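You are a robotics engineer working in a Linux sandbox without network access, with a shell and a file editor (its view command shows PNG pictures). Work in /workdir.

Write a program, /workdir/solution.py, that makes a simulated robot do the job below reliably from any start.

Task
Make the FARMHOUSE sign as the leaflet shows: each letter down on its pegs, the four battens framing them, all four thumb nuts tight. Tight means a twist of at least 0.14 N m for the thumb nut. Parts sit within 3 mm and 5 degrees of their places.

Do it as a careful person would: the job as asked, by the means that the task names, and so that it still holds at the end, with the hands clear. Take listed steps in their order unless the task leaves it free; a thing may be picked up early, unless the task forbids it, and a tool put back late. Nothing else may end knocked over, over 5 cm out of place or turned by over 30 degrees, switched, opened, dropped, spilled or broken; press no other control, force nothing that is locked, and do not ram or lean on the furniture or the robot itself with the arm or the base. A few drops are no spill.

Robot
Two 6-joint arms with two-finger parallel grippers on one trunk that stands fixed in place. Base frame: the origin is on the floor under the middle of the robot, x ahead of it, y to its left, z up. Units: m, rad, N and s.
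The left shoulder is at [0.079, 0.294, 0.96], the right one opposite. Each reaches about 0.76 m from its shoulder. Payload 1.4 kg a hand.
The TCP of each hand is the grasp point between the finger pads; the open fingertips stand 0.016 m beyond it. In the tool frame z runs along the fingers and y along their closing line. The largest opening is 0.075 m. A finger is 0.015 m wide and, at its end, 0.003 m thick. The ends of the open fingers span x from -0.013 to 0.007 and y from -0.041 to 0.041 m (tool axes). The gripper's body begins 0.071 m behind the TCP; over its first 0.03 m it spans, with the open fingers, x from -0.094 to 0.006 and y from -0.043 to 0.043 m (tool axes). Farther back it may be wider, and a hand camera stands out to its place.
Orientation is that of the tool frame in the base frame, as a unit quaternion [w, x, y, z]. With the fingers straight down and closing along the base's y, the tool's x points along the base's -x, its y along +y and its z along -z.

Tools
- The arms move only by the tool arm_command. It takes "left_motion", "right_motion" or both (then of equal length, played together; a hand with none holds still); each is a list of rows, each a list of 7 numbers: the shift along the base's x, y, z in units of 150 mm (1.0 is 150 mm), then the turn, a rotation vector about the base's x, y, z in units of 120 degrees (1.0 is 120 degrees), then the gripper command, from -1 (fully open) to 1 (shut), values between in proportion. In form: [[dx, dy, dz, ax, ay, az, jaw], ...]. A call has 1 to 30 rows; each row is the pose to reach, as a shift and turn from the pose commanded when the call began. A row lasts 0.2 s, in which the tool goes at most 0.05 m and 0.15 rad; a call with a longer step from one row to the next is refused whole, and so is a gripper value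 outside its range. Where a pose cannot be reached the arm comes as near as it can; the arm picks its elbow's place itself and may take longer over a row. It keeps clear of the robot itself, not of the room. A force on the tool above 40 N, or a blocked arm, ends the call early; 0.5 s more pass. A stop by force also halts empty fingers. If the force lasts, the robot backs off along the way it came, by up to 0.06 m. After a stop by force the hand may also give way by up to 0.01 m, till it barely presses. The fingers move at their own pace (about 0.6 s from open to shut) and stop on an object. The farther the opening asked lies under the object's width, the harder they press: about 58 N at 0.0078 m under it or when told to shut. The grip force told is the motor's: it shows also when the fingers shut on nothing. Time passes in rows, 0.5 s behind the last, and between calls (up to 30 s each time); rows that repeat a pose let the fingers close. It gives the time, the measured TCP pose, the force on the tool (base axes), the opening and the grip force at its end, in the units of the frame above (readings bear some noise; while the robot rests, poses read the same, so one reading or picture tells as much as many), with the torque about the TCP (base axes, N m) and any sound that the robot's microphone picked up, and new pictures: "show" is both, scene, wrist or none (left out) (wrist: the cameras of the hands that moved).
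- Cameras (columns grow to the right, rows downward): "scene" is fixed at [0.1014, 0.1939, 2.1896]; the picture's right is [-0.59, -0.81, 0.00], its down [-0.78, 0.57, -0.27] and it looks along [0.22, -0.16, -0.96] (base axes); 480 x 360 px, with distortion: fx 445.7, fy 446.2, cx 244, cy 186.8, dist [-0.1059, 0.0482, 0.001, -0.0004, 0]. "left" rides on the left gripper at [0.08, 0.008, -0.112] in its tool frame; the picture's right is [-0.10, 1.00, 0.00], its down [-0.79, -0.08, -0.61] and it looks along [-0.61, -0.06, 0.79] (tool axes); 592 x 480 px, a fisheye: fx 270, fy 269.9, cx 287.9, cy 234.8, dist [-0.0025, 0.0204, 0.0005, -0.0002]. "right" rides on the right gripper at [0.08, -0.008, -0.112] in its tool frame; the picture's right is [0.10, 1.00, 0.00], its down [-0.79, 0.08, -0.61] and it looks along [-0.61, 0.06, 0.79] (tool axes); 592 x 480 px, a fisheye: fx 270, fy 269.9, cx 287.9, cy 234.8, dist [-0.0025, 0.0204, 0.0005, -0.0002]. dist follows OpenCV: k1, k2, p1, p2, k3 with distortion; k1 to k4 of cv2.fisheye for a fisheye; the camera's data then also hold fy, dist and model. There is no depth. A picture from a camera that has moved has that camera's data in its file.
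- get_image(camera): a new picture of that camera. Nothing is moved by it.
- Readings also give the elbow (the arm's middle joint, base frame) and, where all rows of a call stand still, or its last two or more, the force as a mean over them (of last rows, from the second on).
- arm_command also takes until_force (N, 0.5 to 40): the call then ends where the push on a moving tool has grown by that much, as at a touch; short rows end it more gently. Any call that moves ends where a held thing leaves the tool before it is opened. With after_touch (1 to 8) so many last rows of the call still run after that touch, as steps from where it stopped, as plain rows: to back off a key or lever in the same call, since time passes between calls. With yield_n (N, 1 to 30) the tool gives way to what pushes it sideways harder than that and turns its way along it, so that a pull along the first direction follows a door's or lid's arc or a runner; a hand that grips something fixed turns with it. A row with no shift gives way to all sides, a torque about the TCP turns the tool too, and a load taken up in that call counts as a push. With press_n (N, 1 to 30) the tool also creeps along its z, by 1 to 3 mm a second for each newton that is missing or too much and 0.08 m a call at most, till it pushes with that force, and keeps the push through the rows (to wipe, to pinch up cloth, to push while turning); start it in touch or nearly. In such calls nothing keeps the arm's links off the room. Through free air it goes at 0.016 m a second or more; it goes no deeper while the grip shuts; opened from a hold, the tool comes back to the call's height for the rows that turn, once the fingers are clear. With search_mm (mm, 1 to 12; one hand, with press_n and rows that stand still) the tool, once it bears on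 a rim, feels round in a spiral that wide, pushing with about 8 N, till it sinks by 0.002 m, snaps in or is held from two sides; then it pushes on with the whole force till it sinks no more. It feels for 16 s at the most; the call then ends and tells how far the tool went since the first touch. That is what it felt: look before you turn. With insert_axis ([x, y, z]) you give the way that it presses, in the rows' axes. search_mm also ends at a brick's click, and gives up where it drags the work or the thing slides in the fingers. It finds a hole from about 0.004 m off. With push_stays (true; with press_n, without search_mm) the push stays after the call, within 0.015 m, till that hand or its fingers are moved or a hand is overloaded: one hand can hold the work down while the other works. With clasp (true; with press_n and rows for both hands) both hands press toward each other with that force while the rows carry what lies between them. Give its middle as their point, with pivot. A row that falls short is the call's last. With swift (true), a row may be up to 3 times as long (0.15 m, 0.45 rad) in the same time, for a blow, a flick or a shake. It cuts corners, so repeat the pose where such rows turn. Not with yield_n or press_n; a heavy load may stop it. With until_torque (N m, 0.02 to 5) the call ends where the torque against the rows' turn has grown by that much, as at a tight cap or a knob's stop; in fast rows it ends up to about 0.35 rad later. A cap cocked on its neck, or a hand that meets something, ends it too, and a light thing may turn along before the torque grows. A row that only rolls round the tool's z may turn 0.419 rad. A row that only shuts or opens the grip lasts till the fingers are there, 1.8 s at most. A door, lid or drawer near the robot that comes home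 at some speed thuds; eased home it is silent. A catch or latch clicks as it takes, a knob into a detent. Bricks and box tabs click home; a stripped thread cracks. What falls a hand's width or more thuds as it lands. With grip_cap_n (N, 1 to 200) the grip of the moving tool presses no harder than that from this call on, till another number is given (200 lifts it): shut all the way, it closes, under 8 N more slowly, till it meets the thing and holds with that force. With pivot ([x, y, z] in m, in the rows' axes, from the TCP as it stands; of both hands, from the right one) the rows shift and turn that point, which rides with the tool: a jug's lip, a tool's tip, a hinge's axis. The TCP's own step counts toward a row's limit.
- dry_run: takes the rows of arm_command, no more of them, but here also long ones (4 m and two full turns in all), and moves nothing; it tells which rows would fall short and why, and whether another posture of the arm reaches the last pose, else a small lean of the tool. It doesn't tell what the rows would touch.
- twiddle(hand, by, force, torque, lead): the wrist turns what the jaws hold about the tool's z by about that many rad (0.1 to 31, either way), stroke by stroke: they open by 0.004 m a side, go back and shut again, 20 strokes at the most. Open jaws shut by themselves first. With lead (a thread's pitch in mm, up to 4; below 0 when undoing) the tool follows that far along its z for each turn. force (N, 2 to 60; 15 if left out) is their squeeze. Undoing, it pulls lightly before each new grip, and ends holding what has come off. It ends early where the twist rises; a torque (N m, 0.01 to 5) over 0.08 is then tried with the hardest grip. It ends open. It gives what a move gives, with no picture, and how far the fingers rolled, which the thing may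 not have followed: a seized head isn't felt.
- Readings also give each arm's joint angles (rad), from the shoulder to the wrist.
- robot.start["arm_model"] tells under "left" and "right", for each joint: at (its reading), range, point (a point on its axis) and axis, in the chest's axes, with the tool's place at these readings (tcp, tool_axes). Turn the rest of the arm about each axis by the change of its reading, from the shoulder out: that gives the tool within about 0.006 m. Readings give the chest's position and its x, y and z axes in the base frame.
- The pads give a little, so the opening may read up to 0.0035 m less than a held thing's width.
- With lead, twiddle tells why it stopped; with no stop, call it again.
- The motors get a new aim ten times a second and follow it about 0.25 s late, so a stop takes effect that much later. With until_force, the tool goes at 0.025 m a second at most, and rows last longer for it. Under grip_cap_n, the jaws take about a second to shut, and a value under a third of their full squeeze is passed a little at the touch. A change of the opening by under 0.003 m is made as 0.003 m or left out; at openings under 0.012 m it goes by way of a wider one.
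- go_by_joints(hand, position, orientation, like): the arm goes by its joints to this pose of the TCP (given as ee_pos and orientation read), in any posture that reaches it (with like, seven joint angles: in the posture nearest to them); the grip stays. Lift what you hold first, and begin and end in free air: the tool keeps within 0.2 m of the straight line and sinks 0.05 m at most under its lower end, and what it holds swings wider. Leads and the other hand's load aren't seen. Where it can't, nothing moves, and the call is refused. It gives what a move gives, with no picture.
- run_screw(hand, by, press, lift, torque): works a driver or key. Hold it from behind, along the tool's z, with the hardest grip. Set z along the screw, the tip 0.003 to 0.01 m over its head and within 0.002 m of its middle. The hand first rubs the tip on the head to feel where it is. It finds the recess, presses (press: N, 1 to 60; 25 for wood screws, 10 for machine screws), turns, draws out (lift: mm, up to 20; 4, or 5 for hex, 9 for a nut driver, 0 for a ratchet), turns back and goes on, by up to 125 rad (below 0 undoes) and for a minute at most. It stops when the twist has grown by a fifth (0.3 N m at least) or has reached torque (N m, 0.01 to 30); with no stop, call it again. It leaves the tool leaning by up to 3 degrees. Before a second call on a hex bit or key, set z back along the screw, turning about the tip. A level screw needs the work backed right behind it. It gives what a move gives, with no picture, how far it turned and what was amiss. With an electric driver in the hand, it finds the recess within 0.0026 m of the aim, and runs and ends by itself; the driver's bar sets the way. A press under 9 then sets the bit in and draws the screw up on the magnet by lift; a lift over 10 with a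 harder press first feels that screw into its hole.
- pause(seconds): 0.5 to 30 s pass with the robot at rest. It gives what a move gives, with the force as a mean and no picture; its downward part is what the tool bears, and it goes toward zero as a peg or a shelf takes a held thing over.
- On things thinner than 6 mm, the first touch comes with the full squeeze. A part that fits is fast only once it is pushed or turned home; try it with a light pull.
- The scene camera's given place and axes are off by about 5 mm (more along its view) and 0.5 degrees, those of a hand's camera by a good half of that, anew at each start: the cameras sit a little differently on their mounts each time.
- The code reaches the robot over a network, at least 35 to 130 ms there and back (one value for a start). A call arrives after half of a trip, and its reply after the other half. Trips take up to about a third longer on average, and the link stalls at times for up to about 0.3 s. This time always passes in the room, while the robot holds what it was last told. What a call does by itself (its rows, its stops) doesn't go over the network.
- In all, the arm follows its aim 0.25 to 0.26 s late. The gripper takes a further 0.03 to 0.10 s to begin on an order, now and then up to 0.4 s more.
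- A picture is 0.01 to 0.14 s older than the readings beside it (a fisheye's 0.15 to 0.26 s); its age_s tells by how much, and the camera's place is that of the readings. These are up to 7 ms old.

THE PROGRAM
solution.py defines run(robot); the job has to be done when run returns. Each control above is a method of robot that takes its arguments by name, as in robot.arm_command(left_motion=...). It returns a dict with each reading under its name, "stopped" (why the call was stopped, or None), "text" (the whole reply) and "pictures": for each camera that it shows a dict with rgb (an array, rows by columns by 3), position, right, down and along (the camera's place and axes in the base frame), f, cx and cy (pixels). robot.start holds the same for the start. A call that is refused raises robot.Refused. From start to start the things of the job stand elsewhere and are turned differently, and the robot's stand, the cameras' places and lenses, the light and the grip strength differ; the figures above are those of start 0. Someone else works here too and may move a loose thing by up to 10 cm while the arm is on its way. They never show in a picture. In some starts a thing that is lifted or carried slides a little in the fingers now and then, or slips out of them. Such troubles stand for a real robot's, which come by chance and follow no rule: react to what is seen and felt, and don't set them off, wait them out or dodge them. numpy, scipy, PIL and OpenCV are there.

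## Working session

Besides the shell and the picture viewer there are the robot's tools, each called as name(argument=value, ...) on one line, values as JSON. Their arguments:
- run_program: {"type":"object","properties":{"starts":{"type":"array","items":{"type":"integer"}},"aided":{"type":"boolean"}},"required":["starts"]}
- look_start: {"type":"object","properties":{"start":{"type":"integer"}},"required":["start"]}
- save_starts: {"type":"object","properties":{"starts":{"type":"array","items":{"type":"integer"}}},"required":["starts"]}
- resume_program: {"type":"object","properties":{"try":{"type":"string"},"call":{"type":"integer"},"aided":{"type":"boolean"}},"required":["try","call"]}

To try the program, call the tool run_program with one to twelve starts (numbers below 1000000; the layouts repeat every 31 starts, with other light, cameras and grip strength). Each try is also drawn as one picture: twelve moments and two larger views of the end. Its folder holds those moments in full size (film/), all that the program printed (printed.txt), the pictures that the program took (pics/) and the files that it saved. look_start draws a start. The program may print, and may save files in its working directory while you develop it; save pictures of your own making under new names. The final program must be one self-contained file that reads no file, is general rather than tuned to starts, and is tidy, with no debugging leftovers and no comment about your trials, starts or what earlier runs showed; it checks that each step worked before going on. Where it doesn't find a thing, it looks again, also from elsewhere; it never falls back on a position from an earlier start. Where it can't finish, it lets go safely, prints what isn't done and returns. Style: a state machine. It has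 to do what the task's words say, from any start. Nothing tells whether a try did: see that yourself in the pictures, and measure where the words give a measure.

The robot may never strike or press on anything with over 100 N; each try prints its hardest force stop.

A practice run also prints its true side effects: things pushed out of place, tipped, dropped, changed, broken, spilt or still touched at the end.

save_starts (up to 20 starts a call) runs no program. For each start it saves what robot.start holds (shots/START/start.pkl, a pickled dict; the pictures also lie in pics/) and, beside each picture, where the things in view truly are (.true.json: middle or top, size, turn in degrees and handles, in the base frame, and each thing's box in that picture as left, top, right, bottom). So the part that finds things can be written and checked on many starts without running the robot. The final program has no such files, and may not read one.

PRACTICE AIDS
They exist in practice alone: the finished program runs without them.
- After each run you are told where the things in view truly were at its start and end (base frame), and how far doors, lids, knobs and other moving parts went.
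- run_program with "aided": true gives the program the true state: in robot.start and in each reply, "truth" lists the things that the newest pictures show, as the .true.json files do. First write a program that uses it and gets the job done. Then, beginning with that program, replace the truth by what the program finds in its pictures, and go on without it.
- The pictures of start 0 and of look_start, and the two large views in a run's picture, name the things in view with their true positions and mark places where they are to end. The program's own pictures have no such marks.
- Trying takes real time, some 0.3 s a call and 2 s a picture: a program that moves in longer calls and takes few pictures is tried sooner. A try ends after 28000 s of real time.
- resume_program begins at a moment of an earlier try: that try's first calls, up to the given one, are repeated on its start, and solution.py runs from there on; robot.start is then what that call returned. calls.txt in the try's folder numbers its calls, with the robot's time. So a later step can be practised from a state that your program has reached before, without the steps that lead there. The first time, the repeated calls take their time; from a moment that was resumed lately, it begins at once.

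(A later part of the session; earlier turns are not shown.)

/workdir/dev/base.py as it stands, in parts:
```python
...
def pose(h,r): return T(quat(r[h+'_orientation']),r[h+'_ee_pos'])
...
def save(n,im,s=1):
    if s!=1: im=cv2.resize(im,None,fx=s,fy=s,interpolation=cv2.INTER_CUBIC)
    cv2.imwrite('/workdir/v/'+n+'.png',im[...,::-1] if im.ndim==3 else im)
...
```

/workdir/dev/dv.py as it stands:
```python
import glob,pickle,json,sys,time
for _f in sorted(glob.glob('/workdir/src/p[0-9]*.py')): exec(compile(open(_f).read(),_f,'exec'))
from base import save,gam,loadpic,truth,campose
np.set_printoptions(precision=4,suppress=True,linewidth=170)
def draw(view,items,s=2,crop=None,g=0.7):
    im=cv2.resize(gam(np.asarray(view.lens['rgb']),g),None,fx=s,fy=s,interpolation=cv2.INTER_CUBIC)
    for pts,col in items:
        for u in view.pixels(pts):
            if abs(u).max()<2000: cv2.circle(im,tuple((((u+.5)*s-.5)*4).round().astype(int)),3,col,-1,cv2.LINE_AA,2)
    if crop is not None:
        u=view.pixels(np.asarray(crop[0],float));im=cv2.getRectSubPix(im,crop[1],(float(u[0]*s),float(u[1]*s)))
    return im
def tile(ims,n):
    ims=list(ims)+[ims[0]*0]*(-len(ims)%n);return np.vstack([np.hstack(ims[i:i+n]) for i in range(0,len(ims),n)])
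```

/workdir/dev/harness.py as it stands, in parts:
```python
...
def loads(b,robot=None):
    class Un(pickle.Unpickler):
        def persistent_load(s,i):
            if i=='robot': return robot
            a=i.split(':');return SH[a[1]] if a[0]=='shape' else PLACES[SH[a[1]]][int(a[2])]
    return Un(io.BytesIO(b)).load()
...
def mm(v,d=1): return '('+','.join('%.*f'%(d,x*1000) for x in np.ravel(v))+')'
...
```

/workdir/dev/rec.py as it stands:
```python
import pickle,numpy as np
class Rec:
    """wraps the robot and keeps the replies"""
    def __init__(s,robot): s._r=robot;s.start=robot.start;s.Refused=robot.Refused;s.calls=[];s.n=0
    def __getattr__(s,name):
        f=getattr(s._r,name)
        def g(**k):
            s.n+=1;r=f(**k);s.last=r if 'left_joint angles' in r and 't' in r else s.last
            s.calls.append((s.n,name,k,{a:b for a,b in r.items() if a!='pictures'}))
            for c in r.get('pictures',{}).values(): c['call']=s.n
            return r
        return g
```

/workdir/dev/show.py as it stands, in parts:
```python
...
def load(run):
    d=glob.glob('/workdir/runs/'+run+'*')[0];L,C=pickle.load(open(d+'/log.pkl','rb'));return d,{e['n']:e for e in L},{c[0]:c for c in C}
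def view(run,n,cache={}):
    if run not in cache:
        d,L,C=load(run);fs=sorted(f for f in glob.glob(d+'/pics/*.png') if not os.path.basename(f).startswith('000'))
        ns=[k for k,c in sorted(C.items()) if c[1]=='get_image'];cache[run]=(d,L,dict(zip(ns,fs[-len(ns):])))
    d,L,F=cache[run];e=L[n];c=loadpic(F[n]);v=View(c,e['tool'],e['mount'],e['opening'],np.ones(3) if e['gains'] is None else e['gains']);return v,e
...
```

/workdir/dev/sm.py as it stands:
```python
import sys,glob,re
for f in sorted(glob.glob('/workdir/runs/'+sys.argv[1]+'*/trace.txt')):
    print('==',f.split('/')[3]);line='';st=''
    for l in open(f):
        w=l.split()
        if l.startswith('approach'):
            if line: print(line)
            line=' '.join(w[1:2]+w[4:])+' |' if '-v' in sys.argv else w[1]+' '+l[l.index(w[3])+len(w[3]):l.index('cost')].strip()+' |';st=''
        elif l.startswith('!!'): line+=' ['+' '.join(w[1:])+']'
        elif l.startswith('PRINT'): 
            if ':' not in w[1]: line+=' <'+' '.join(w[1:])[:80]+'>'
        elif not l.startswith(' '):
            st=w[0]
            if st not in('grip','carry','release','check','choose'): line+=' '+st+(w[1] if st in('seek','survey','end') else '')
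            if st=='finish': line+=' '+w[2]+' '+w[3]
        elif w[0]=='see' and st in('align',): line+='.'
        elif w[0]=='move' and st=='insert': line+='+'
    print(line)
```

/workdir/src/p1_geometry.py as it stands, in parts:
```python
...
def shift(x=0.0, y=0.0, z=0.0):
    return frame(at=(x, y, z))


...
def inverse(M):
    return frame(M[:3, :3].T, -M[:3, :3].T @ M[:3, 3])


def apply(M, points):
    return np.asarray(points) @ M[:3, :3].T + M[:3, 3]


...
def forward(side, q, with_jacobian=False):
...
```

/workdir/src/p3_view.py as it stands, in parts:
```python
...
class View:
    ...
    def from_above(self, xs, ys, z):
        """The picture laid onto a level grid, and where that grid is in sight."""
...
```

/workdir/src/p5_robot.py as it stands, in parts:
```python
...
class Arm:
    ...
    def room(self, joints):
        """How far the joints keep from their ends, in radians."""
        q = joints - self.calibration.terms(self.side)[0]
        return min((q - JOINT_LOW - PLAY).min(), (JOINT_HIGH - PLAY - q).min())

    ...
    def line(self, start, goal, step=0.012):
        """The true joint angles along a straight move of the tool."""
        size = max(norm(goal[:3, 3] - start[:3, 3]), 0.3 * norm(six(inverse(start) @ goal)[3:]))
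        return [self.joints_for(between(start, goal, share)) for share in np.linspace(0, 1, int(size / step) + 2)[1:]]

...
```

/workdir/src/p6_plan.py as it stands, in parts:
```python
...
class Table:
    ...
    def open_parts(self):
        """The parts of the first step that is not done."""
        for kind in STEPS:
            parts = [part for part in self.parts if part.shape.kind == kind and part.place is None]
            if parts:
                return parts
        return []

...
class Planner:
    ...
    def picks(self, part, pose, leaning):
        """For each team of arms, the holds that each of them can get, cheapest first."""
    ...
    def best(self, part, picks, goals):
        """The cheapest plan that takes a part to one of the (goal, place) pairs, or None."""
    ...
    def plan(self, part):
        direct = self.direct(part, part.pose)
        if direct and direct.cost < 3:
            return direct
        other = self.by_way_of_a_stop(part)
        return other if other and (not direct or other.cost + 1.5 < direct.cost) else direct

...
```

```bash
cd /workdir; sed -i "s/if st not in('grip','carry','release','check','choose')/if st not in('grip','carry','release','check','choose','insert','seat')/; s/line+=' '+st+/line+=' '+{'align':'a','retry':'R'}.get(st,st)+/; /w\[0\]=='move' and st=='insert'/d" dev/sm.py; python3 dev/sm.py 017 | awk '{ if ($0 ~ /^[0-9]+ [A-Z] \| a\.+$/) printf "%s%s ", $2, $4; else print $0}' | cut -c1-260
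```

```text
== 017_start0
 wake calibrate survey26
48 H | a..... R a...
83 M | a.... R a.... R a.. R a... R a..
Oa... 157 R | a.. R a..
184 U | [Lost the U does not show where it should be 188] recover seek189
191 U | a.... R a.....
225 A | a... R a...
255 S | a.. R a..
Fa... 303 E | a... R a.. R a...
338 short batten | a.....
363 short batten | a.... R a..
392 long batten | a............ R a...... R a.............. [Trouble the long batten is not down on its place 463] recover
465 long batten | a...... R a.... [Trouble the long batten is not down on its place 501] recover
503 long batten | a...... [Trouble the long batten is not down on its place 532] recover
534 long batten | a........ [Trouble the long batten is not down on its place 566] recover
568 long batten | a........ R a......
610 long batten | [Lost the long batten does not show where it should be 621] recover finish t796 rt1817 [Trouble the move ended early: stopped in row 8 (left hand): the held thing left the tool; the commanded pose is now the measured one 622] recover seek628
631 long batten | [Lost the long batten does not show where it should be 642] recover finish t831 rt1895 [Trouble the move ended early: stopped in row 20 (right hand): the arm was blocked; the commanded pose is now the measured one 643] recover finish t836 rt1
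== 017_start17
 wake calibrate survey26
51 H | [Lost the H does not show where it should be 55] recover seek56
59 H | a.... R a...
91 M | a.. R a...... R a. R a... R a... R a.... R a..
155 O | a... R a....... R a.. R a.... R a.....
217 R | a... R a.... R a.. R a...... R a....
276 U | a.... R a..... R a.. R a.. R a.... R a.. R a.... R a... R a...... R [Trouble the U does not go onto its pins 360] recover finish t489 rt1042 <Not done: F, A, U, S, E, short batten, short batten, long batten, long batten, t> end361
== 017_start23
 wake calibrate survey26
51 H | a..... R a...
83 M | a... R a... R a..... R a.. R a...
134 O | a..... R a... R a....... R a... R a.... R a.. R a.. R a..
Ra.. 233 U | a....... R a.... R a... R a... R a..... R a.. R a.... R a...
320 A | a. [Lost the A does not show where it should be 333] recover finish t447 rt883 <Not done: F, A, S, E, short batten, short batten, long batten, long batten, thum> end334
== 017_start3
 wake calibrate survey26
51 M | a.... R a....
Oa.. Ra..... 129 A | a.. R a... R a.....
Sa... Fa... 211 E | a... R a.. R a.... R a... R a..
260 U stop | lay_down
279 U | a... R a.. R a.. finish t440 rt907 <Not done: H, short batten, short batten, long batten, long batten, thumb nut, th> end313
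== 017_start5
 wake calibrate survey26
47 H | a.... R a..
75 M | a... R a......
109 O | a.. R a.. R a....... R a..... R a.. R a..
Ra... 192 A | a.... R a... R a..
227 S | a.. R a.... R a...
264 F | a... R a... R a... R a..
307 E | a... R a...
336 U stop | lay_down
Ua.... 380 short batten | a... R a..... R a... R a.... R a..... R a... R a..
451 short batten | a.. R a.....
482 long batten stop | lay_down [Lost the long batten does not show where it should be 507] recover seek509 survey518
550 long batten stop | [Lost the long batten does not show where it should be 553] recover seek555 survey563
596 long batten stop | [Lost the long batten does not show where it should be 599] recover seek601 survey609 finish t1028 rt1833 <Not done: long batten, long batten, thumb nut, thumb nut, thumb nut, thumb nut> end657
== 017_start8
 wake calibrate survey26
51 H | a.... R a...
82 M | a.... R a... R a..
Oa.... 140 R | a... R a...... R a.. R a... R a.. R a...... R a... R a...
219 U | a.... R a...
252 A | a.... R a.. R a.... R a... R a.. R a..
308 S | [Trouble the move ended early: out of reach 310] recover
313 S | [Trouble the move ended early: out of reach 314] recover
317 S | [Trouble the move ended early: out of reach 318] recover
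321 S | [Trouble the move ended early: out of reach 322] recover
325 S | [Trouble the move ended early: out of reach 326] recover
329 S | [Trouble the move ended early: out of reach 330] recover
333 S | [Trouble the move ended early: out of reach 334] recover
337 S | [Trouble the move ended early: out of reach 338] recover end341
```

```bash
cd /workdir; sed -n '/^approach 276/,/^align 319/p' runs/017_start17/trace.txt | cut -c1-130 | head -70
```

```text
approach 276 t394 rt821 U  cost0.1 at(318,-145,-2) yaw88 tilt1 right w46 o62 p10 l0
  see 280 r 0.85/208 (-0.5,2.1,1.6) o62.1
    fit U 0.97/140 (0.4,0.3,0.1) (0.5,0.2,0.4) tilt0.3
  see 282 r 0.86/183 (-0.2,0.6,0.9) o62.1
    fit U 1.00/144 (-0.1,0.1,0.1) (-0.0,-0.1,0.1) tilt0.3
grip 283 t409 rt840 
carry 285 t412 rt850 
  see 286 r 0.86/202 (-0.7,1.4,0.9) o45.0
    fit U 0.95/97 (1.9,-0.4,1.7) (1.9,-0.4,1.3) tilt0.6
align 287 t417 rt861 
  see 288 r 0.91/835 (0.7,0.8,0.6) o45.0
    fit U 0.96/98 (-3.6,1.2,24.8) (-3.7,1.2,24.7) tilt0.1
  see 290 r 0.93/803 (-0.3,0.1,-0.0) o45.0
    fit U 0.98/100 (-1.3,-1.8,15.5) (-1.6,-1.9,14.9) tilt0.8
  see 292 r 0.96/812 (-0.6,-0.2,-0.1) o45.0
    fit U 0.94/97 (-2.4,4.9,17.2) (-2.5,4.9,17.6) tilt0.6
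  see 294 r 0.95/807 (-0.5,0.3,0.3) o45.0
    fit U 0.97/99 (0.4,1.6,19.0) (0.3,1.5,18.3) tilt1.1
insert 294 t422 rt874 
    move 295 (-1.7,3.9,5.9) F[-4.8, -0.8, 3.2]
retry 295 t425 rt879 
align 296 t426 rt883 
  see 297 r 0.94/835 (-0.6,0.1,0.5) o45.0
    fit U 0.96/98 (-0.0,-0.4,21.5) (-0.2,-0.4,21.6) tilt0.3
  see 299 r 0.95/812 (0.2,-0.0,0.2) o45.0
    fit U 0.96/98 (1.7,-0.5,18.6) (1.9,-0.5,18.5) tilt0.2
  see 301 r 0.94/810 (0.1,0.4,0.1) o45.0
    fit U 0.95/97 (-0.8,4.4,18.5) (-0.8,4.3,19.4) tilt1.0
  see 303 r 0.94/815 (-0.1,0.4,0.1) o45.0
    fit U 0.98/100 (-1.6,3.3,18.1) (-1.7,3.2,18.6) tilt0.7
  see 305 r 0.94/811 (-0.1,0.3,0.2) o45.0
    fit U 0.96/98 (-0.7,1.7,18.5) (-0.7,1.7,18.5) tilt0.1
insert 305 t432 rt899 
    move 306 (-2.2,3.7,4.1) F[-7.2, -2.5, 1.2]
retry 306 t434 rt903 
align 307 t436 rt907 
  see 308 r 0.93/827 (0.1,0.0,-0.4) o45.0
    fit U 0.96/98 (0.9,-1.9,21.4) (1.0,-1.9,20.8) tilt0.8
  see 310 r 0.94/828 (-0.2,0.3,0.2) o45.0
    fit U 0.96/98 (-1.1,1.8,20.7) (-1.1,1.7,21.0) tilt0.6
insert 310 t438 rt913 
    move 311 (-1.0,2.1,5.3) F[-4.3, -1.7, 6.4]
retry 311 t440 rt918 
align 312 t442 rt923 
  see 313 r 0.94/827 (0.2,-0.1,-0.1) o45.0
    fit U 0.97/99 (1.6,-2.2,20.7) (2.0,-2.1,20.2) tilt0.6
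  see 315 r 0.93/795 (1.2,0.1,-0.2) o45.0
    fit U 0.92/95 (-0.7,3.2,19.1) (-0.6,3.3,19.2) tilt1.4
insert 315 t443 rt928 
    move 316 (-1.6,5.0,6.0) F[-8.3, -2.4, 4.3]
retry 316 t446 rt933 
align 317 t447 rt937 
  see 318 r 0.94/832 (-0.6,-0.0,0.3) o45.0
    fit U 0.97/99 (-1.0,-2.2,18.6) (-1.3,-2.3,18.1) tilt1.1
  see 320 r 0.94/824 (-0.6,0.3,0.1) o45.0
    fit U 0.97/100 (-1.3,0.9,19.6) (-1.4,0.9,19.7) tilt0.7
  see 322 r 0.94/819 (-0.2,0.2,0.2) o45.0
    fit U 0.93/96 (0.2,3.3,19.5) (0.1,3.2,20.2) tilt3.2
  see 324 r 0.94/833 (-0.0,-0.4,-0.1) o45.0
    fit U 0.96/99 (-2.1,1.9,19.9) (-1.9,1.9,20.2) tilt0.6
insert 324 t452 rt950 
    move 325 (-0.8,0.6,5.9) F[-5.0, -1.1, 5.2]
retry 325 t454 rt955 
align 326 t456 rt959 
  see 327 r 0.94/835 (-0.4,-0.4,-0.1) o45.0
    fit U 0.88/91 (0.6,0.5,21.9) (0.6,0.5,21.9) tilt0.6
  see 329 r 0.94/830 (0.2,0.1,0.1) o45.0
    fit U 0.97/99 (-0.0,2.4,19.0) (-0.3,2.3,19.2) tilt1.0
insert 329 t458 rt964 
    move 330 (-1.6,3.5,4.8) F[-6.6, -2.0, 2.9]
```

```bash
cd /workdir/dev; cat > e7.py <<'E'
from show import *
import harness
np.set_printoptions(precision=0)
d,L,C=load('017_start17');CK=pickle.load(open(d+'/ck.pkl','rb'))
j=harness.loads(CK[296][3]);print([(a.play[1]*1e3,a.play[-1]*1e3) for a in j.cell.arms])
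ns=[n for n in L if 286<n<330]
for a,b in zip(ns,ns[1:]):
    A,B=L[a],L[b];print(b,'dcmd',(B['cmd']-A['cmd'])*1e3,'dq',(B['q']-A['q'])*1e3,'lead',(B['cmd']-B['q'])*1e3,len(C[b-1][2]['right_motion']))
E
python3 e7.py
```

```text
[(array([ 7., 26., 10., 23., 19., 13.]), array([ 7., 34., 21., 21., 18., 11.])), (array([ 5., 21., 14., 19., 18., 15.]), array([ 6., 32., 18., 24., 19., 16.]))]
290 dcmd [-18.  13.  14. -24.  46.  42.] dq [ -9.  12.  19. -24.   9.  13.] lead [ -8.  18.  21. -30.  16.  11.] 5
292 dcmd [ -2. -60. -42.  -3. -48. -32.] dq [ -2.  -4. -11. -11. -11.  -6.] lead [ -8. -38. -10. -23. -20. -15.] 4
294 dcmd [ 0.  0.  0. 62. -4. -1.] dq [ 0.  0. -3. 23. -7.  2.] lead [ -8. -38.  -7.  16. -17. -18.] 3
297 dcmd [ -5. -19.  48. -56.  56.  37.] dq [ -5. -22.  29. -21.  23.   4.] lead [ -7. -35.  11. -18.  16.  14.] 5
299 dcmd [ 19.  76. -45.  44. -47. -38.] dq [  7.  10.   0.   0. -18.  -7.] lead [  5.  31. -33.  25. -13. -17.] 4
301 dcmd [  0.   0.   0. -64.  46.  39.] dq [  0.   2.  -5. -17.  13.   7.] lead [  5.  29. -28. -21.  20.  16.] 3
303 dcmd [  0.   0.   0.  54.   3. -37.] dq [ 0.  3. -3.  8.  5. -4.] lead [  5.  26. -25.  24.  18. -17.] 3
305 dcmd [  0.   0.   0.   8. -46.  -2.] dq [ 0.  2. -4. 11. -9. -2.] lead [  5.  24. -21.  21. -18. -17.] 3
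308 dcmd [-16. -75.  42.  11.   0.  36.] dq [ -5. -12.   0.  21.  -3.   2.] lead [ -5. -39.  20.  11. -15.  17.] 5
310 dcmd [  0.   0.   0. -54.  43.   3.] dq [  0.   0.   4. -23.  10.   2.] lead [ -5. -39.  16. -20.  18.  18.] 3
313 dcmd [ 18.   0. -36.  57. -52. -40.] dq [  5.   0.   0.  19. -14. -11.] lead [  8. -39. -20.  18. -20. -11.] 5
315 dcmd [  3.  77. -12. -53.  -3.  36.] dq [  7.  14. -13. -16.  -7.   4.] lead [  3.  24. -19. -19. -16.  21.] 4
318 dcmd [-24. -76.  45.  51.  66.   4.] dq [-14.  -7.  13.   7.  32.  12.] lead [ -6. -45.  13.  25.  18.  13.] 5
320 dcmd [  0.   0.   0. -63. -48. -38.] dq [  0.  -4.   0. -10. -11.  -7.] lead [ -6. -41.  13. -28. -20. -18.] 3
322 dcmd [ 0.  0.  0. -4. -1. -1.] dq [ 0.  0.  0. -7. -5.  0.] lead [ -6. -41.  13. -26. -16. -19.] 3
324 dcmd [ 0.  0.  0. 51. 51. -2.] dq [ 0. -1.  0.  3. 14. -3.] lead [ -6. -40.  13.  22.  21. -18.] 3
327 dcmd [  0.  -0. -33.  16. -52.  44.] dq [ -2.  -2.  -6.  18. -12.   8.] lead [ -4. -38. -14.  20. -19.  18.] 5
329 dcmd [ -6.  75.  -8. -52.  55.   1.] dq [ -3.  12.   0. -16.  17.   7.] lead [ -7.  25. -23. -16.  19.  12.] 4
```

```bash
cd /workdir/dev; cat > e8.py <<'E'
from show import *
np.set_printoptions(precision=0)
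d,L,C=load('017_start17')
for b in [n for n in L if 289<n<330]:
    B=L[b];r=C[b-1][3];J=forward('right',B['q'],True)[1];tau=-J.T@np.r_[r['right_force'],r['right_moment']]/STIFFNESS
    print(b,'lead',(B['cmd']-B['q'])*1e3,'felt',tau*1e3,'diff',(B['cmd']-B['q']-tau)*1e3)
print(B['q']/DEG);print(C[b-1][3]['text'][:700]);print(C[b-1][2])
E
python3 e8.py
```

```text
290 lead [ -8.  18.  21. -30.  16.  11.] felt [ -9.   4.  -1. -34. -23.  13.] diff [ 2. 14. 22.  3. 40. -2.]
292 lead [ -8. -38. -10. -23. -20. -15.] felt [ -4. -21. -13. -16. -15.  -6.] diff [ -4. -17.   2.  -7.  -6.  -9.]
294 lead [ -8. -38.  -7.  16. -17. -18.] felt [ -2. -18. -12.  -6. -10.  -6.] diff [ -5. -20.   4.  22.  -7. -12.]
297 lead [ -7. -35.  11. -18.  16.  14.] felt [ -1.   8.  35. 219.   3.  27.] diff [  -6.  -43.  -24. -237.   13.  -13.]
299 lead [  5.  31. -33.  25. -13. -17.] felt [   8.  -15.  -38. -216.   18.  -32.] diff [ -2.  46.   5. 241. -32.  15.]
301 lead [  5.  29. -28. -21.  20.  16.] felt [  -1.  -17.  -37. -210.    6.   -5.] diff [  6.  46.   9. 188.  14.  21.]
303 lead [  5.  26. -25.  24.  18. -17.] felt [  -0.  -17.  -39. -210.    9.  -23.] diff [  5.  43.  14. 234.   9.   6.]
305 lead [  5.  24. -21.  21. -18. -17.] felt [   3.  -11.  -30. -166.    5.  -25.] diff [  2.  35.   8. 187. -23.   8.]
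308 lead [ -5. -39.  20.  11. -15.  17.] felt [ -2.   2.  26. 186. -12.  24.] diff [  -4.  -41.   -5. -176.   -4.   -7.]
310 lead [ -5. -39.  16. -20.  18.  18.] felt [ -6.   7.  29. 180. -13.  28.] diff [   1.  -45.  -13. -200.   30.  -10.]
313 lead [  8. -39. -20.  18. -20. -11.] felt [  3. -21. -12.   4.  10. -12.] diff [  5. -18.  -9.  13. -31.   1.]
315 lead [  3.  24. -19. -19. -16.  21.] felt [  -1.  -13.  -35. -209.  -15.   -8.] diff [  4.  37.  15. 190.  -1.  29.]
318 lead [ -6. -45.  13.  25.  18.  13.] felt [  0.   1.  30. 219.   9.  21.] diff [  -7.  -45.  -17. -195.    9.   -7.]
320 lead [ -6. -41.  13. -28. -20. -18.] felt [ -4.  -0.  19. 135. -20.   8.] diff [  -2.  -40.   -7. -164.    1.  -25.]
322 lead [ -6. -41.  13. -26. -16. -19.] felt [ -1.   4.  25. 156.  -7.   4.] diff [  -5.  -44.  -12. -182.   -9.  -23.]
324 lead [ -6. -40.  13.  22.  21. -18.] felt [ -1.   2.  30. 218.  10.   6.] diff [  -5.  -42.  -17. -196.   10.  -24.]
327 lead [ -4. -38. -14.  20. -19.  18.] felt [  1. -16.  -5.  32.  -6.  10.] diff [ -6. -21.  -9. -12. -13.   8.]
329 lead [ -7.  25. -23. -16.  19.  12.] felt [  -4.  -10.  -32. -206.   -7.   -0.] diff [ -3.  35.   9. 189.  26.  12.]
[ 18.  45.  -4. -52.  -1. -22.]
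t: 457.6
left_ee_pos: [0.3165, 0.4194, 0.9435]
left_orientation: [-0.018, 0.013, 1.0, 0.02]
left_force: [2.5, 0.5, 0.0]
left_mean force: [2.68, 0.65, 0.07]
left_moment: [-0.04, -0.09, -0.06]
left_opening: 0.0651
left_grasp_force: 0.0
left_joint angles: [-0.349, 0.22, 0.0, 1.731, 1.208, 1.623, -0.374]
left_elbow: [0.1332, 0.327, 1.2183]
right_ee_pos: [0.4709, -0.1512, 0.7859]
right_orientation: [0.094, 0.031, 0.995, 0.024]
right_force: [-7.7, -1.7, 1.8]
right_mean force: [-8.08, -1.74, 1.2]
right_moment: [-0.13, 0.12, -0.11]
right_opening: 0.045
right_grasp_force: 52.5
right_joint angles: [0.318, 0.787, 0.0, 1.504, 0.656, 1.59, 0.379]
right_elbow: [0.2571, -0.235, 1.146]
right joints allow a 
{'right_motion': [[0.004809841654267825, 0.04677913058329005, -0.17952687638146986, 0.019716457523725466, 0.013470744263922129, 0.0031477202698284245, 1.0], [0.007614582641601864, 0.04758176779655695, -0.1910685902902176, 0.021996274866996665, 0.014378742846858788, 0.0032803914995676686, 1.0], [0.007614582641601864, 0.04758176779655695, -0.1910685902902176, 0.021996274866996665, 0.014378742846858788, 0.0032803914995676686, 1.0], [0.007614582641601864, 0.04758176779655695, -0.1910685902902176, 0.021996274866996665, 0.014378742846858788, 0.0032803914995676686, 1.0]]}
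```

```bash
cd /workdir; sed -n '/^approach 482/,/^survey/p' runs/017_start5/trace.txt | cut -c1-150 | head -48; sed -n '/^approach 503/,/^approach 534/p' runs/017_start0/trace.txt | cut -c1-150 | grep -v '^  see'
```

```text
approach 482 t643 rt1290 long batten stop cost2.1 at(-8,104,2) yaw0 tilt2 left w20 o36 p10 l16 right w20 o36 p10 l16
  see 485 l 0.75/221 (-1.1,-2.0,-0.2) o36.0
    fit long batten 0.98/163 (-2.2,3.4,-4.9) tilt1.3
  see 486 r 0.78/248 (1.3,-0.8,0.5) o36.0
    fit long batten 0.98/161 (-3.0,2.8,-3.9) tilt0.7
  see 488 l 0.77/180 (-0.3,-1.4,0.7) o36.0
    fit long batten 0.99/155 (0.5,0.0,0.3) tilt0.5
  see 489 r 0.72/174 (1.0,-0.7,-0.6) o36.0
    fit long batten 0.93/132 (-1.7,-0.3,0.5) tilt1.5
grip 490 t656 rt1306 
carry 492 t659 rt1315 
  see 493 l 0.71/168 (-0.5,-2.1,-0.9) o19.4
    fit long batten 1.00/77 (0.3,1.2,-3.7) tilt15.5
  see 494 r 0.76/199 (0.7,-1.3,0.6) o19.4
    fit long batten 1.00/77 (1.3,2.0,-4.5) tilt15.0
lay_down 496 t666 rt1355 
  see 497 l 0.12/55 (0.2,0.8,-1.1) o19.4
    fit long batten 1.00/76 (2.4,2.2,50.1) tilt1.4
  see 498 r 0.04/19 (0.3,-0.5,-0.1) o19.4
    fit long batten 0.91/73 (0.6,3.0,46.4) tilt1.4
    move 499 (0.7,1.0,10.1) F[-3.4, 0.2, 11.3] (2.0,-1.3,20.4) F[-4.8, -0.2, 21.1]
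  see 500 l 0.10/33 (0.5,-0.3,-1.0) o19.4
    fit long batten 1.00/79 (1.5,1.3,15.2) tilt1.2
  see 501 r 0.07/24 (-1.8,0.5,0.8) o19.4
    fit long batten 0.96/76 (1.3,-1.4,27.0) tilt1.0
    move 502 (1.3,1.3,11.1) F[-4.6, 2.0, 13.0] (0.2,-0.5,27.6) F[-5.0, 1.5, 24.6]
release 502 t672 rt1384 
check 505 t676 rt1396 
  see 506 l 0.12/56 (-0.1,1.1,-1.4) o27.3
    fit long batten 0.98/233 (4.4,0.5,-0.3) tilt16.5
  see 507 r 0.07/34 (-1.8,-0.4,0.0) o27.3
    fit long batten none
!! Lost the long batten does not show where it should be 507
PRINT check: the long batten does not show where it should be
recover 507 t676 rt1401 
choose 509 t680 rt1405 
seek 509 t680 rt1405 
  see 512 r 0.17/110 (0.8,0.6,-1.0) o27.3
  see 515 r 0.12/56 (-0.9,1.7,-1.4) o27.3
  see 518 r 0.08/36 (0.2,1.0,0.5) o27.3
survey 518 t706 rt1438 
approach 503 t682 rt1491 long batten  cost0.2 at(-0,-57,10) yaw-0 tilt0 left w20 o36 p10 l0 right w20 o36 p10 l0
    fit long batten 0.95/119 (1.1,-0.1,0.1) tilt0.9
    fit long batten 0.98/130 (1.7,0.5,0.3) tilt1.8
    fit long batten 1.00/90 (-0.0,0.3,0.4) tilt2.1
    fit long batten 1.00/98 (0.0,0.3,-2.0) tilt2.8
grip 511 t690 rt1505 
carry 513 t693 rt1518 
    fit long batten 0.98/65 (-1.1,0.2,1.1) tilt2.0
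    fit long batten 1.00/73 (0.8,0.1,2.1) tilt3.0
align 517 t696 rt1526 
    fit long batten 1.00/65 (-0.0,0.2,40.1) tilt0.7
    fit long batten 1.00/75 (0.7,-0.8,40.5) tilt0.2
    fit long batten 0.98/64 (-1.1,-2.0,21.3) tilt0.6
    fit long batten 1.00/77 (-0.1,-0.7,22.3) tilt1.5
    fit long batten 1.00/69 (-0.7,-0.4,22.1) tilt1.7
    fit long batten 1.00/76 (0.3,-0.2,22.8) tilt1.5
insert 525 t700 rt1544 
    move 526 (0.4,0.3,-0.9) F[1.1, -2.1, 2.4] (0.6,0.4,-0.1) F[0.5, 2.5, 3.0]
seat 526 t703 rt1549 
    move 527 (0.8,1.6,1.3) F[-6.8, 1.6, 6.4] (0.2,0.9,2.3) F[-4.0, -0.8, 9.0]
release 527 t706 rt1559 
check 530 t710 rt1569 
    fit long batten 1.00/108 (-0.0,0.8,0.0) tilt0.1
    fit long batten 1.00/115 (0.1,0.0,3.5) tilt1.6
!! Trouble the long batten is not down on its place 532
PRINT check: the long batten is not down on its place
recover 532 t710 rt1572 
choose 534 t714 rt1575 
approach 534 t714 rt1575 long batten  cost0.1 at(-0,-56,11) yaw-0 tilt1 left w20 o31 p10 l0 right w20 o36 p10 l0
```

View /workdir/runs/017_start5/film.png

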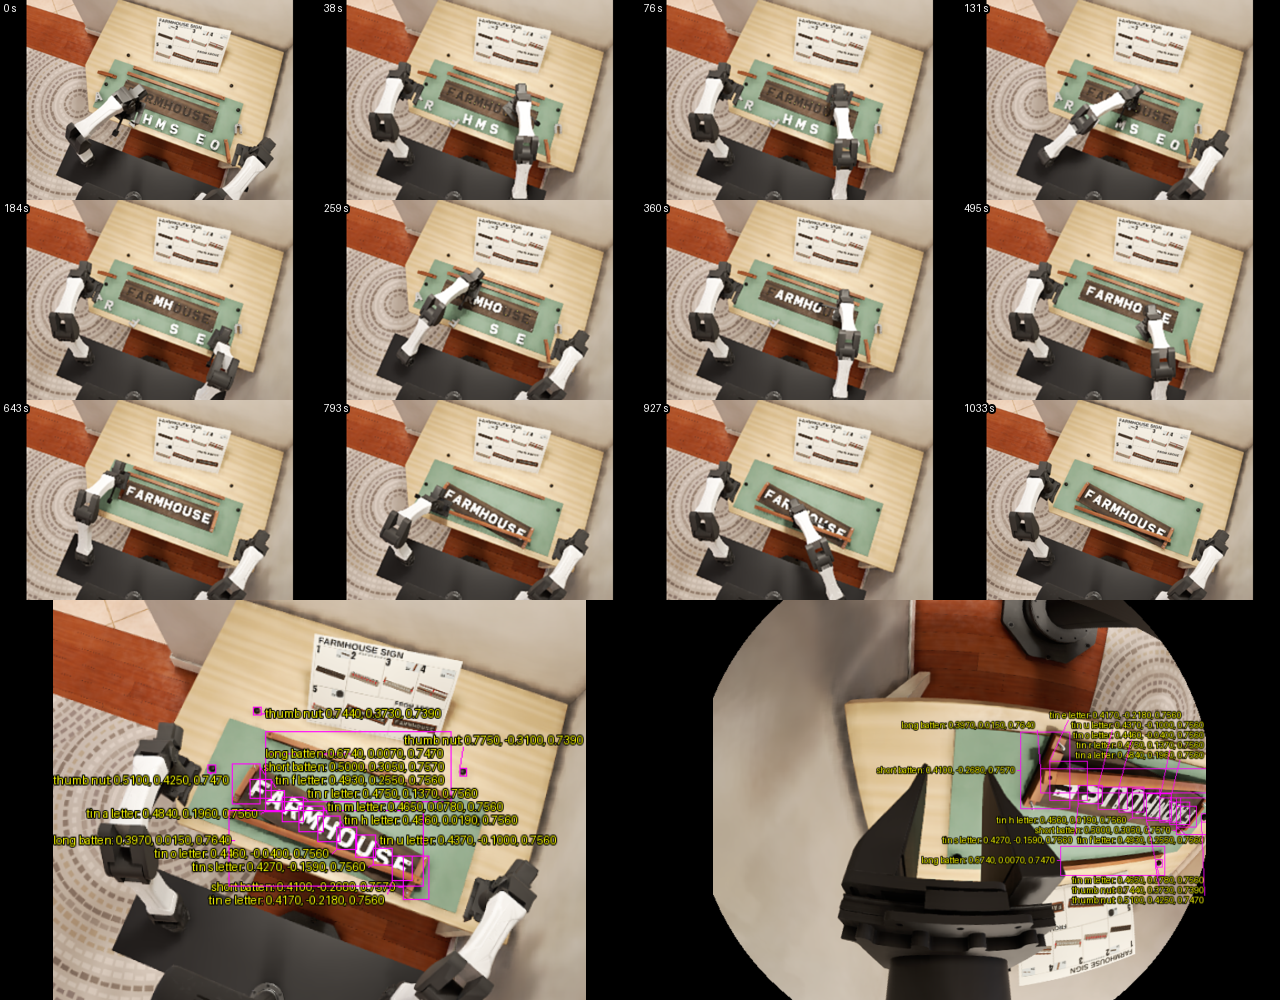

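```bash
cd /workdir/dev; cat > e9.py <<'E'
from show import *
d,L,C=load('017_start5')
for n in (492,495,496):
    r=C[n][3];print(n,C[n][1],len(C[n][2]['left_motion']),[(np.round(apply(inverse(L[493]['board']),np.array(r[s+'_ee_pos'])),3),r[s+'_force']) for s in SIDES])
print(L[493]['tool'][:3,3],L[493]['model'][:3,3])
E
python3 e9.py; sed -n '/^approach 610/,/^recover/p' ../runs/017_start0/trace.txt | cut -c1-150;  python3 show.py s=2 "size=(440,620)" "at=(0.03,0,0.0)" 017_start0 531 532 620 621
```

```text
492 arm_command 6 [(array([-0.238,  0.117,  0.036]), [3.0, -1.3, -4.8]), (array([0.256, 0.098, 0.029]), [0.3, 0.6, -4.4])]
495 arm_command 10 [(array([-0.236,  0.101,  0.052]), [-8.3, -1.3, -1.3]), (array([0.258, 0.053, 0.039]), [5.1, 2.5, -3.4])]
496 arm_command 20 [(array([-0.23 , -0.103,  0.063]), [6.9, 1.0, -1.6]), (array([ 0.258, -0.123,  0.059]), [6.9, 0.6, -3.0])]
[-0.2574  0.1011  0.0314] [-0.2569  0.1032  0.0323]
approach 610 t783 rt1785 long batten  cost0.8 at(17,156,0) yaw0 tilt1 left w20 o36 p30 l0 right w20 o36 p10 l0
  see 613 l 0.86/568 (-3.0,-1.3,0.7) o36.6
    fit long batten 1.00/144 (-7.3,1.9,-2.6) tilt1.0
  see 614 r 0.88/308 (-0.3,-2.3,-0.1) o36.6
    fit long batten 1.00/150 (-6.7,-0.3,1.8) tilt0.6
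  see 616 l 0.81/475 (-1.9,-3.2,0.5) o36.6
    fit long batten 1.00/146 (-0.7,0.6,0.6) tilt0.6
  see 617 r 0.86/299 (-0.4,-1.3,-0.5) o36.6
    fit long batten 1.00/142 (-0.1,0.0,-0.7) tilt0.6
grip 618 t793 rt1803 
carry 620 t796 rt1815 
  see 621 l 0.84/570 (0.3,2.1,5.3) o19.0
    fit long batten none
!! Lost the long batten does not show where it should be 621
PRINT carry: the long batten does not show where it should be
recover 621 t796 rt1817 Traceback (most recent call last):
  File "/workdir/dev/show.py", line 22, in <module>
    else: ims.append(overlay(run,int(a),s,size,at,dots,g))
                     ~~~~~~~^^^^^^^^^^^^^^^^^^^^^^^^^^^^^
  File "/workdir/dev/show.py", line 12, in overlay
    v,e=view(run,n);it=[]
        ~~~~^^^^^^^
  File "/workdir/dev/show.py", line 9, in view
    d,L,F=cache[run];e=L[n];c=loadpic(F[n]);v=View(c,e['tool'],e['mount'],e['opening'],np.ones(3) if e['gains'] is None else e['gains']);return v,e
                       ~^^^
KeyError: 620
```

View /workdir/v/o.png

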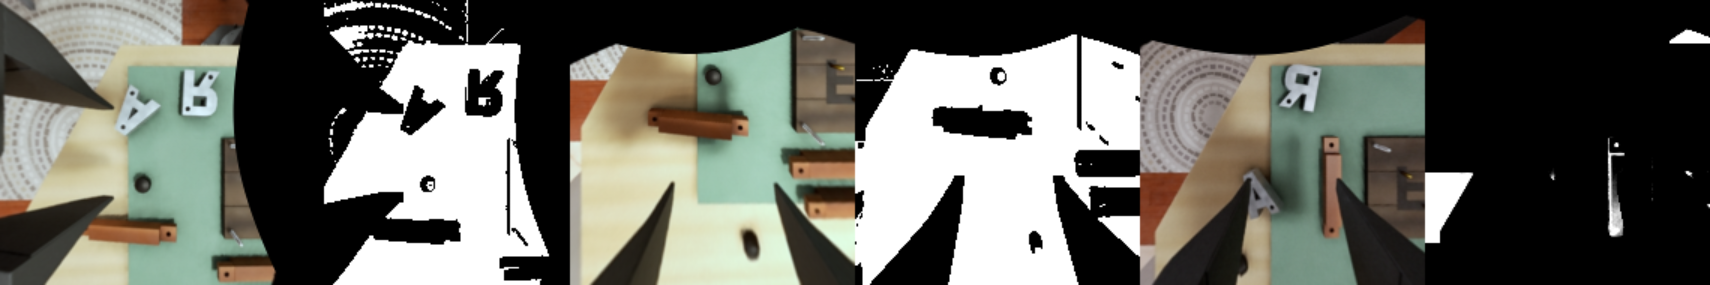

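```bash
cd /workdir/dev; python3 show.py s=2 "size=(440,620)" "at=(0.03,0,0.0)" 017_start0 531 532 616 621
```

```text
(no output)
```

View /workdir/v/o.png

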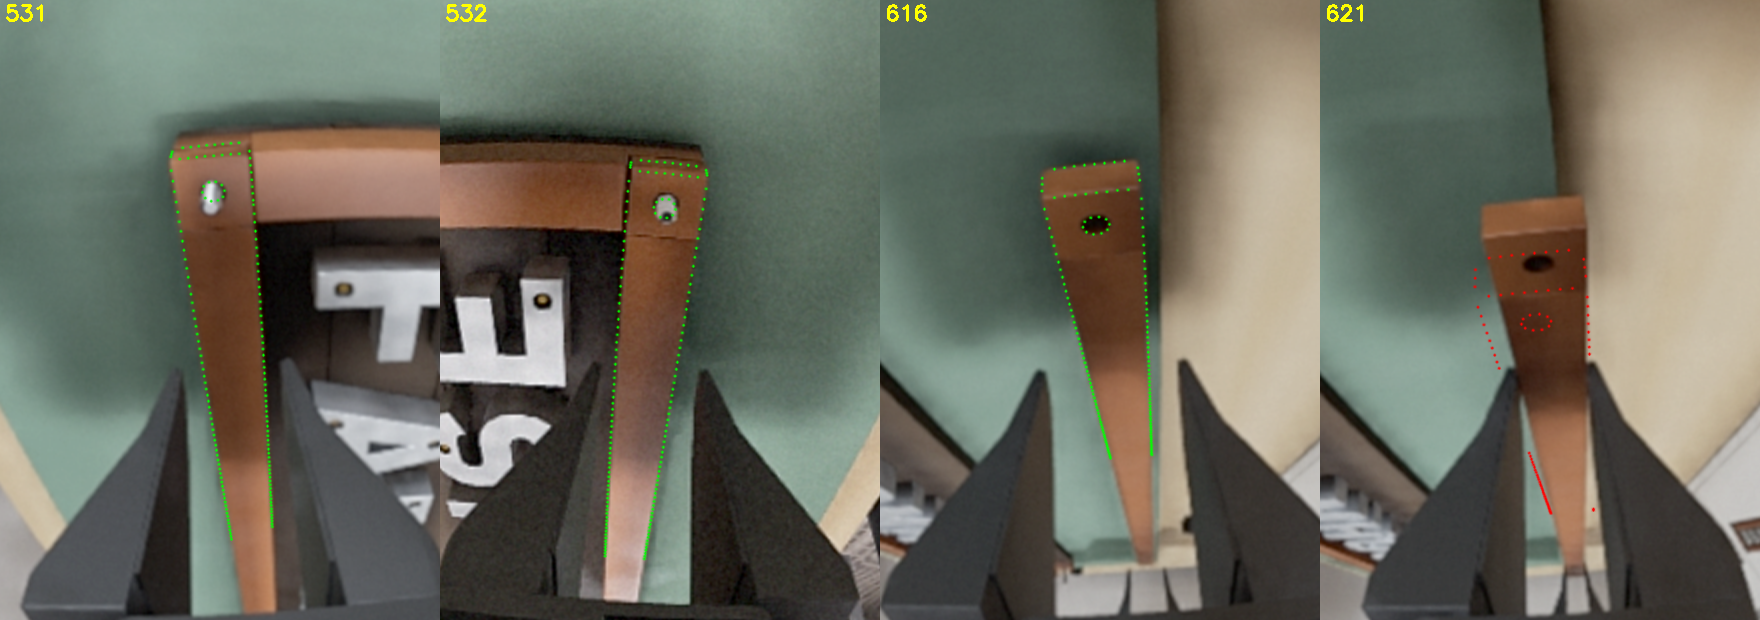

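```bash
cd /workdir/dev; cat > e9.py <<'E'
from show import *
import harness
d,L,C=load('017_start0');CK=pickle.load(open(d+'/ck.pkl','rb'))
j=harness.loads(CK[618][3])
for a,h in j.plan.holds.items(): print(a.side,mm(six(inverse(j.plan.part.pose@h.coming)@a.tool)),a.q/DEG,a.room(a.joints),(a.command-a.q)*1e3)
j=harness.loads(CK[620][3])
for a,h in j.plan.holds.items(): print(a.side,mm(six(inverse(j.plan.part.pose@h.coming)@a.tool)),a.q/DEG,a.room(a.joints),(a.command-a.q)*1e3)
v,e=view('017_start0',621);p0=e['fits'][0][1]
for dx,dz in((0,0),(12,0),(0,-10),(6,-6)):
    s=np.sign(apply(inverse(p0),v.eye)[0]);f=v.fit(LONG.close_edges,p0,LYING,(6,4,2,2),start=p0@shift(s*dx*MM,0,dz*MM));print(f.share,f.count,mm(apply(inverse(p0)@f.pose,np.array([s*.29,0,0]))))
d,L,C=load('017_start8');print(C[310][3]['text'][-420:])
d,L,C=load('017_start3');CK=pickle.load(open(d+'/ck.pkl','rb'));j=harness.loads(CK[max(CK)][3]);p=j.table.open_parts()[0];print(p.shape.name,p.pose,p.failures,[len(list(o.values())[0]) for o in j.planner.picks(p,p.pose,False)],j.planner.plan(p))
E
python3 e9.py;  sed -n '/^approach 320/,/^recover/p' ../runs/017_start23/trace.txt | cut -c1-150; python3 show.py s=3 "size=(440,400)" 017_start23 326 330 333
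```

```text
left (-8.0,8.7,-10.0,-23.0,-5.3,10.0) [-10.3132  75.8023 -58.6019 -23.1931 -30.5843 -80.6152] 0.13413627778213422 [  4.061   34.6189   6.2761 -38.8479  18.0899  12.6682]
right (-1.4,-2.9,-2.9,3.1,4.6,-0.8) [ -1.8908  69.3279 -44.6217 -24.7974   8.1243  89.8971] 0.3661089098630721 [  6.0836  28.7847  13.4414 -23.9147  21.5527  21.3423]
left (-13.3,5.9,-23.8,-1.5,10.4,-8.0) [-10.3132  80.2714 -71.4935 -13.281  -30.0113 -80.386 ] -0.09095227218375056 [  4.061  -38.128   82.6771 -36.3515   8.0899   8.6682]
right (-5.7,-2.9,-19.2,1.2,-3.8,4.5) [ -1.8908  68.182  -46.6844 -21.4742   8.5827  89.6106] 0.31186507252744056 [  6.0836 -36.8389 -23.3173  38.5383  13.5527  26.3423]
0.6707317073170732 55 (-279.9,1.2,-7.2)
0.6631578947368421 63 (-291.6,1.6,-9.0)
0.7708333333333334 74 (-288.1,1.7,-11.3)
0.9819819819819819 109 (-291.9,1.0,-12.6)
 0.1
right_joint angles: [-0.466, 0.031, 0.0, 2.599, 0.173, 1.361, -0.688]
right_elbow: [0.0851, -0.3129, 1.224]
right hand out of reach, approached as far as the arm can: row 11 (row 11: the arm would meet the robot's body; short by 0.015 m and 0.0 rad)
right joints allow a turn about the tool's z of: [0.0, -1.396]
chest position: [-0.0, 0.0002, 0.9599]
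chest axes: [[1.0, 0.0, 0.0], [0.0, 1.0, 0.0], [0.0, 0.0, 1.0]]
H [[-0.0424 -0.9979 -0.0485  0.141 ]
 [ 0.8413 -0.0618  0.537   0.2437]
 [-0.5389 -0.018   0.8422  0.0003]
 [ 0.      0.      0.      1.    ]] 0 [] None
approach 320 t425 rt851 A  cost1.1 at(-412,-108,-5) yaw18 tilt0 left w58 o74 p10 l0
  see 325 l 0.00/0 (-0.0,0.0,-0.0) o73.9
    fit A 1.00/133 (-2.0,-2.2,2.2) (-1.8,-2.2,1.9) tilt1.4
  see 327 l 0.00/0 (-0.0,0.0,-0.0) o73.9
    fit A 1.00/133 (0.3,0.5,-0.2) (0.3,0.5,-0.3) tilt1.4
grip 328 t440 rt866 
carry 330 t444 rt874 
  see 331 l 0.00/0 (-0.0,0.0,-0.0) o56.6
    fit A 1.00/111 (0.8,0.1,2.4) (0.7,0.1,2.4) tilt1.1
align 332 t447 rt881 
  see 333 l 0.94/295 (0.9,0.5,1.7) o46.8
    fit A none
!! Lost the A does not show where it should be 333
PRINT align: the A does not show where it should be
recover 333 t447 rt883 Traceback (most recent call last):
  File "/workdir/dev/show.py", line 22, in <module>
    else: ims.append(overlay(run,int(a),s,size,at,dots,g))
                     ~~~~~~~^^^^^^^^^^^^^^^^^^^^^^^^^^^^^
  File "/workdir/dev/show.py", line 12, in overlay
    v,e=view(run,n);it=[]
        ~~~~^^^^^^^
  File "/workdir/dev/show.py", line 9, in view
    d,L,F=cache[run];e=L[n];c=loadpic(F[n]);v=View(c,e['tool'],e['mount'],e['opening'],np.ones(3) if e['gains'] is None else e['gains']);return v,e
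                       ~^^^
KeyError: 326
```

```bash
cd /workdir/dev; cat > e10.py <<'E'
from show import *
ims=[];ALL=[]
for run in('017_start0','017_start5','017_start3'):
    d,L,C=load(run);prev={}
    for s in SIDES:
        im=np.full((200,600,3),255,np.uint8);cv2.line(im,(0,100),(600,100),(0,0,0));im2=im.copy()
        for n,e in L.items():
            if e['side']!=s: continue
            p=prev.get(s);prev[s]=e
            if p is None or e['state'] not in('survey','calibrate','approach','seek','check'): continue
            lead=e['cmd']-e['q'];res=lead-np.where(lead>0,PLAY-SAG,-PLAY-SAG)
            ALL.append(np.r_[e['q'],lead,res])
            cv2.circle(im,(int(n*.9),int(100-res[2]*2000)),2,(255,0,0),-1);cv2.circle(im,(int(n*.9),int(100-res[1]*2000)),2,(0,160,0),-1);cv2.circle(im,(int(n*.9),int(100-res[0]*2000)),2,(0,0,255),-1)
        ims.append(im)
A=np.array(ALL)
for j in(1,2,3):
    im=np.full((200,600,3),255,np.uint8);cv2.line(im,(0,100),(600,100),(0,0,0))
    for a in A: cv2.circle(im,(int(300+a[2]/DEG*4),int(100-a[6+j]*1500)),2,(255,0,0),-1)
    cv2.putText(im,'lead J%d vs J3'%(j+1),(5,15),0,.5,(0,0,0));ims.append(im)
save('o',tile(ims,3))
E
python3 e10.py
```

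```text
(no output)
```

View /workdir/v/o.png

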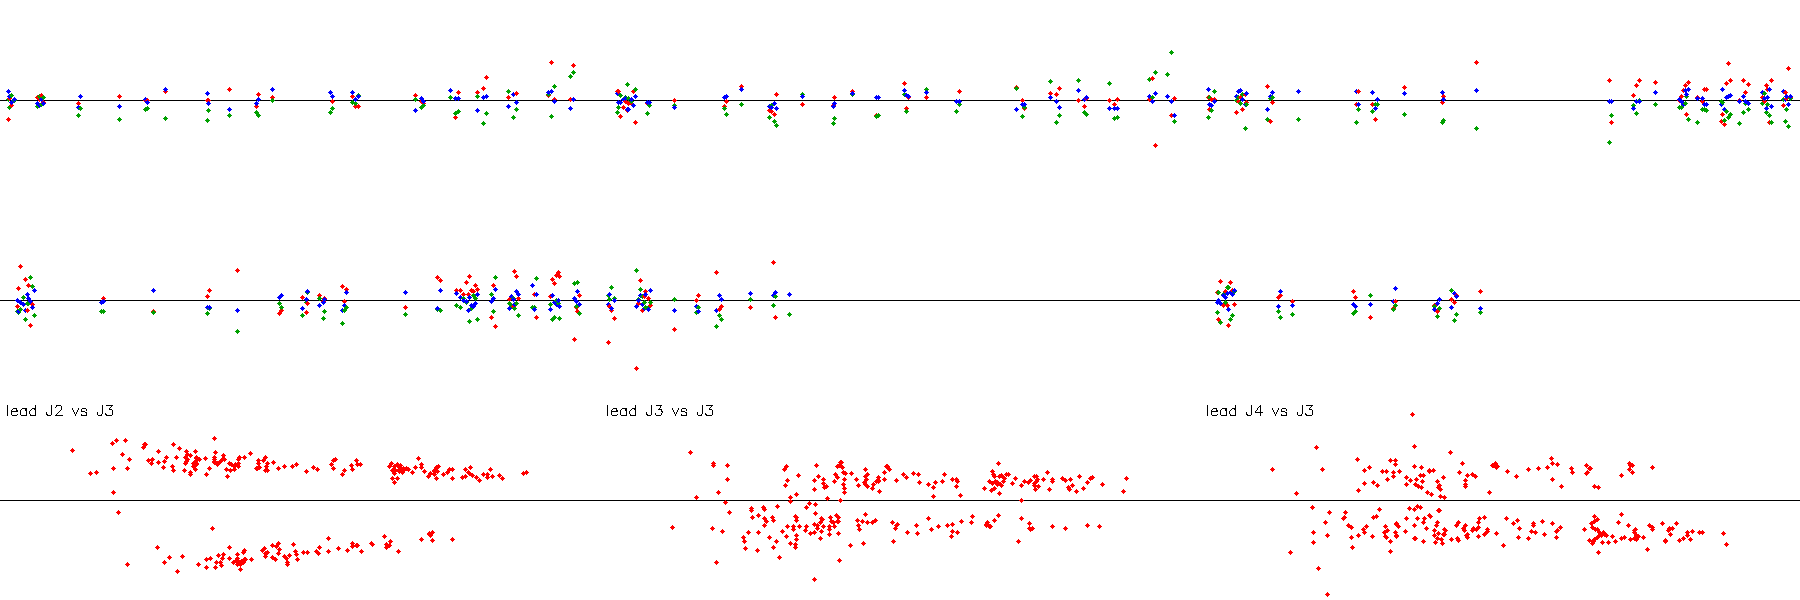

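```bash
cd /workdir/dev; cat > e11.py <<'E'
from show import *
ims=[]
for st in(0,3,5,8,17,23):
    run='017_start%d'%st;d,L,C=load(run);xs=np.arange(-.45,.45,.0015);ys=np.arange(.45,.05,-.0015);best=np.full((len(ys),len(xs)),9.);out=np.zeros(best.shape+(3,),np.uint8);X,Y=np.meshgrid(xs,ys)
    for n,e in L.items():
        if n>50 or e['state']!='survey': continue
        v,e=view(run,n);rgb,seen=v.from_above(xs,ys,TABLE_Z);dd=np.hypot(X-v.eye[0],Y-v.eye[1]);m=seen&(dd<best);best[m]=dd[m];out[m]=np.clip(rgb[m],0,255)
    for y in(.1,.2,.3,.4): cv2.line(out,(0,int((.45-y)/.0015)),(600,int((.45-y)/.0015)),(255,0,0))
    for x in(-.3,-.2,-.1,0,.1,.2,.3): cv2.line(out,(int((.45+x)/.0015),0),(int((.45+x)/.0015),300),(255,0,0))
    ims.append(out)
save('o',tile(ims,3))
E
python3 e11.py
```

```text
(no output)
```

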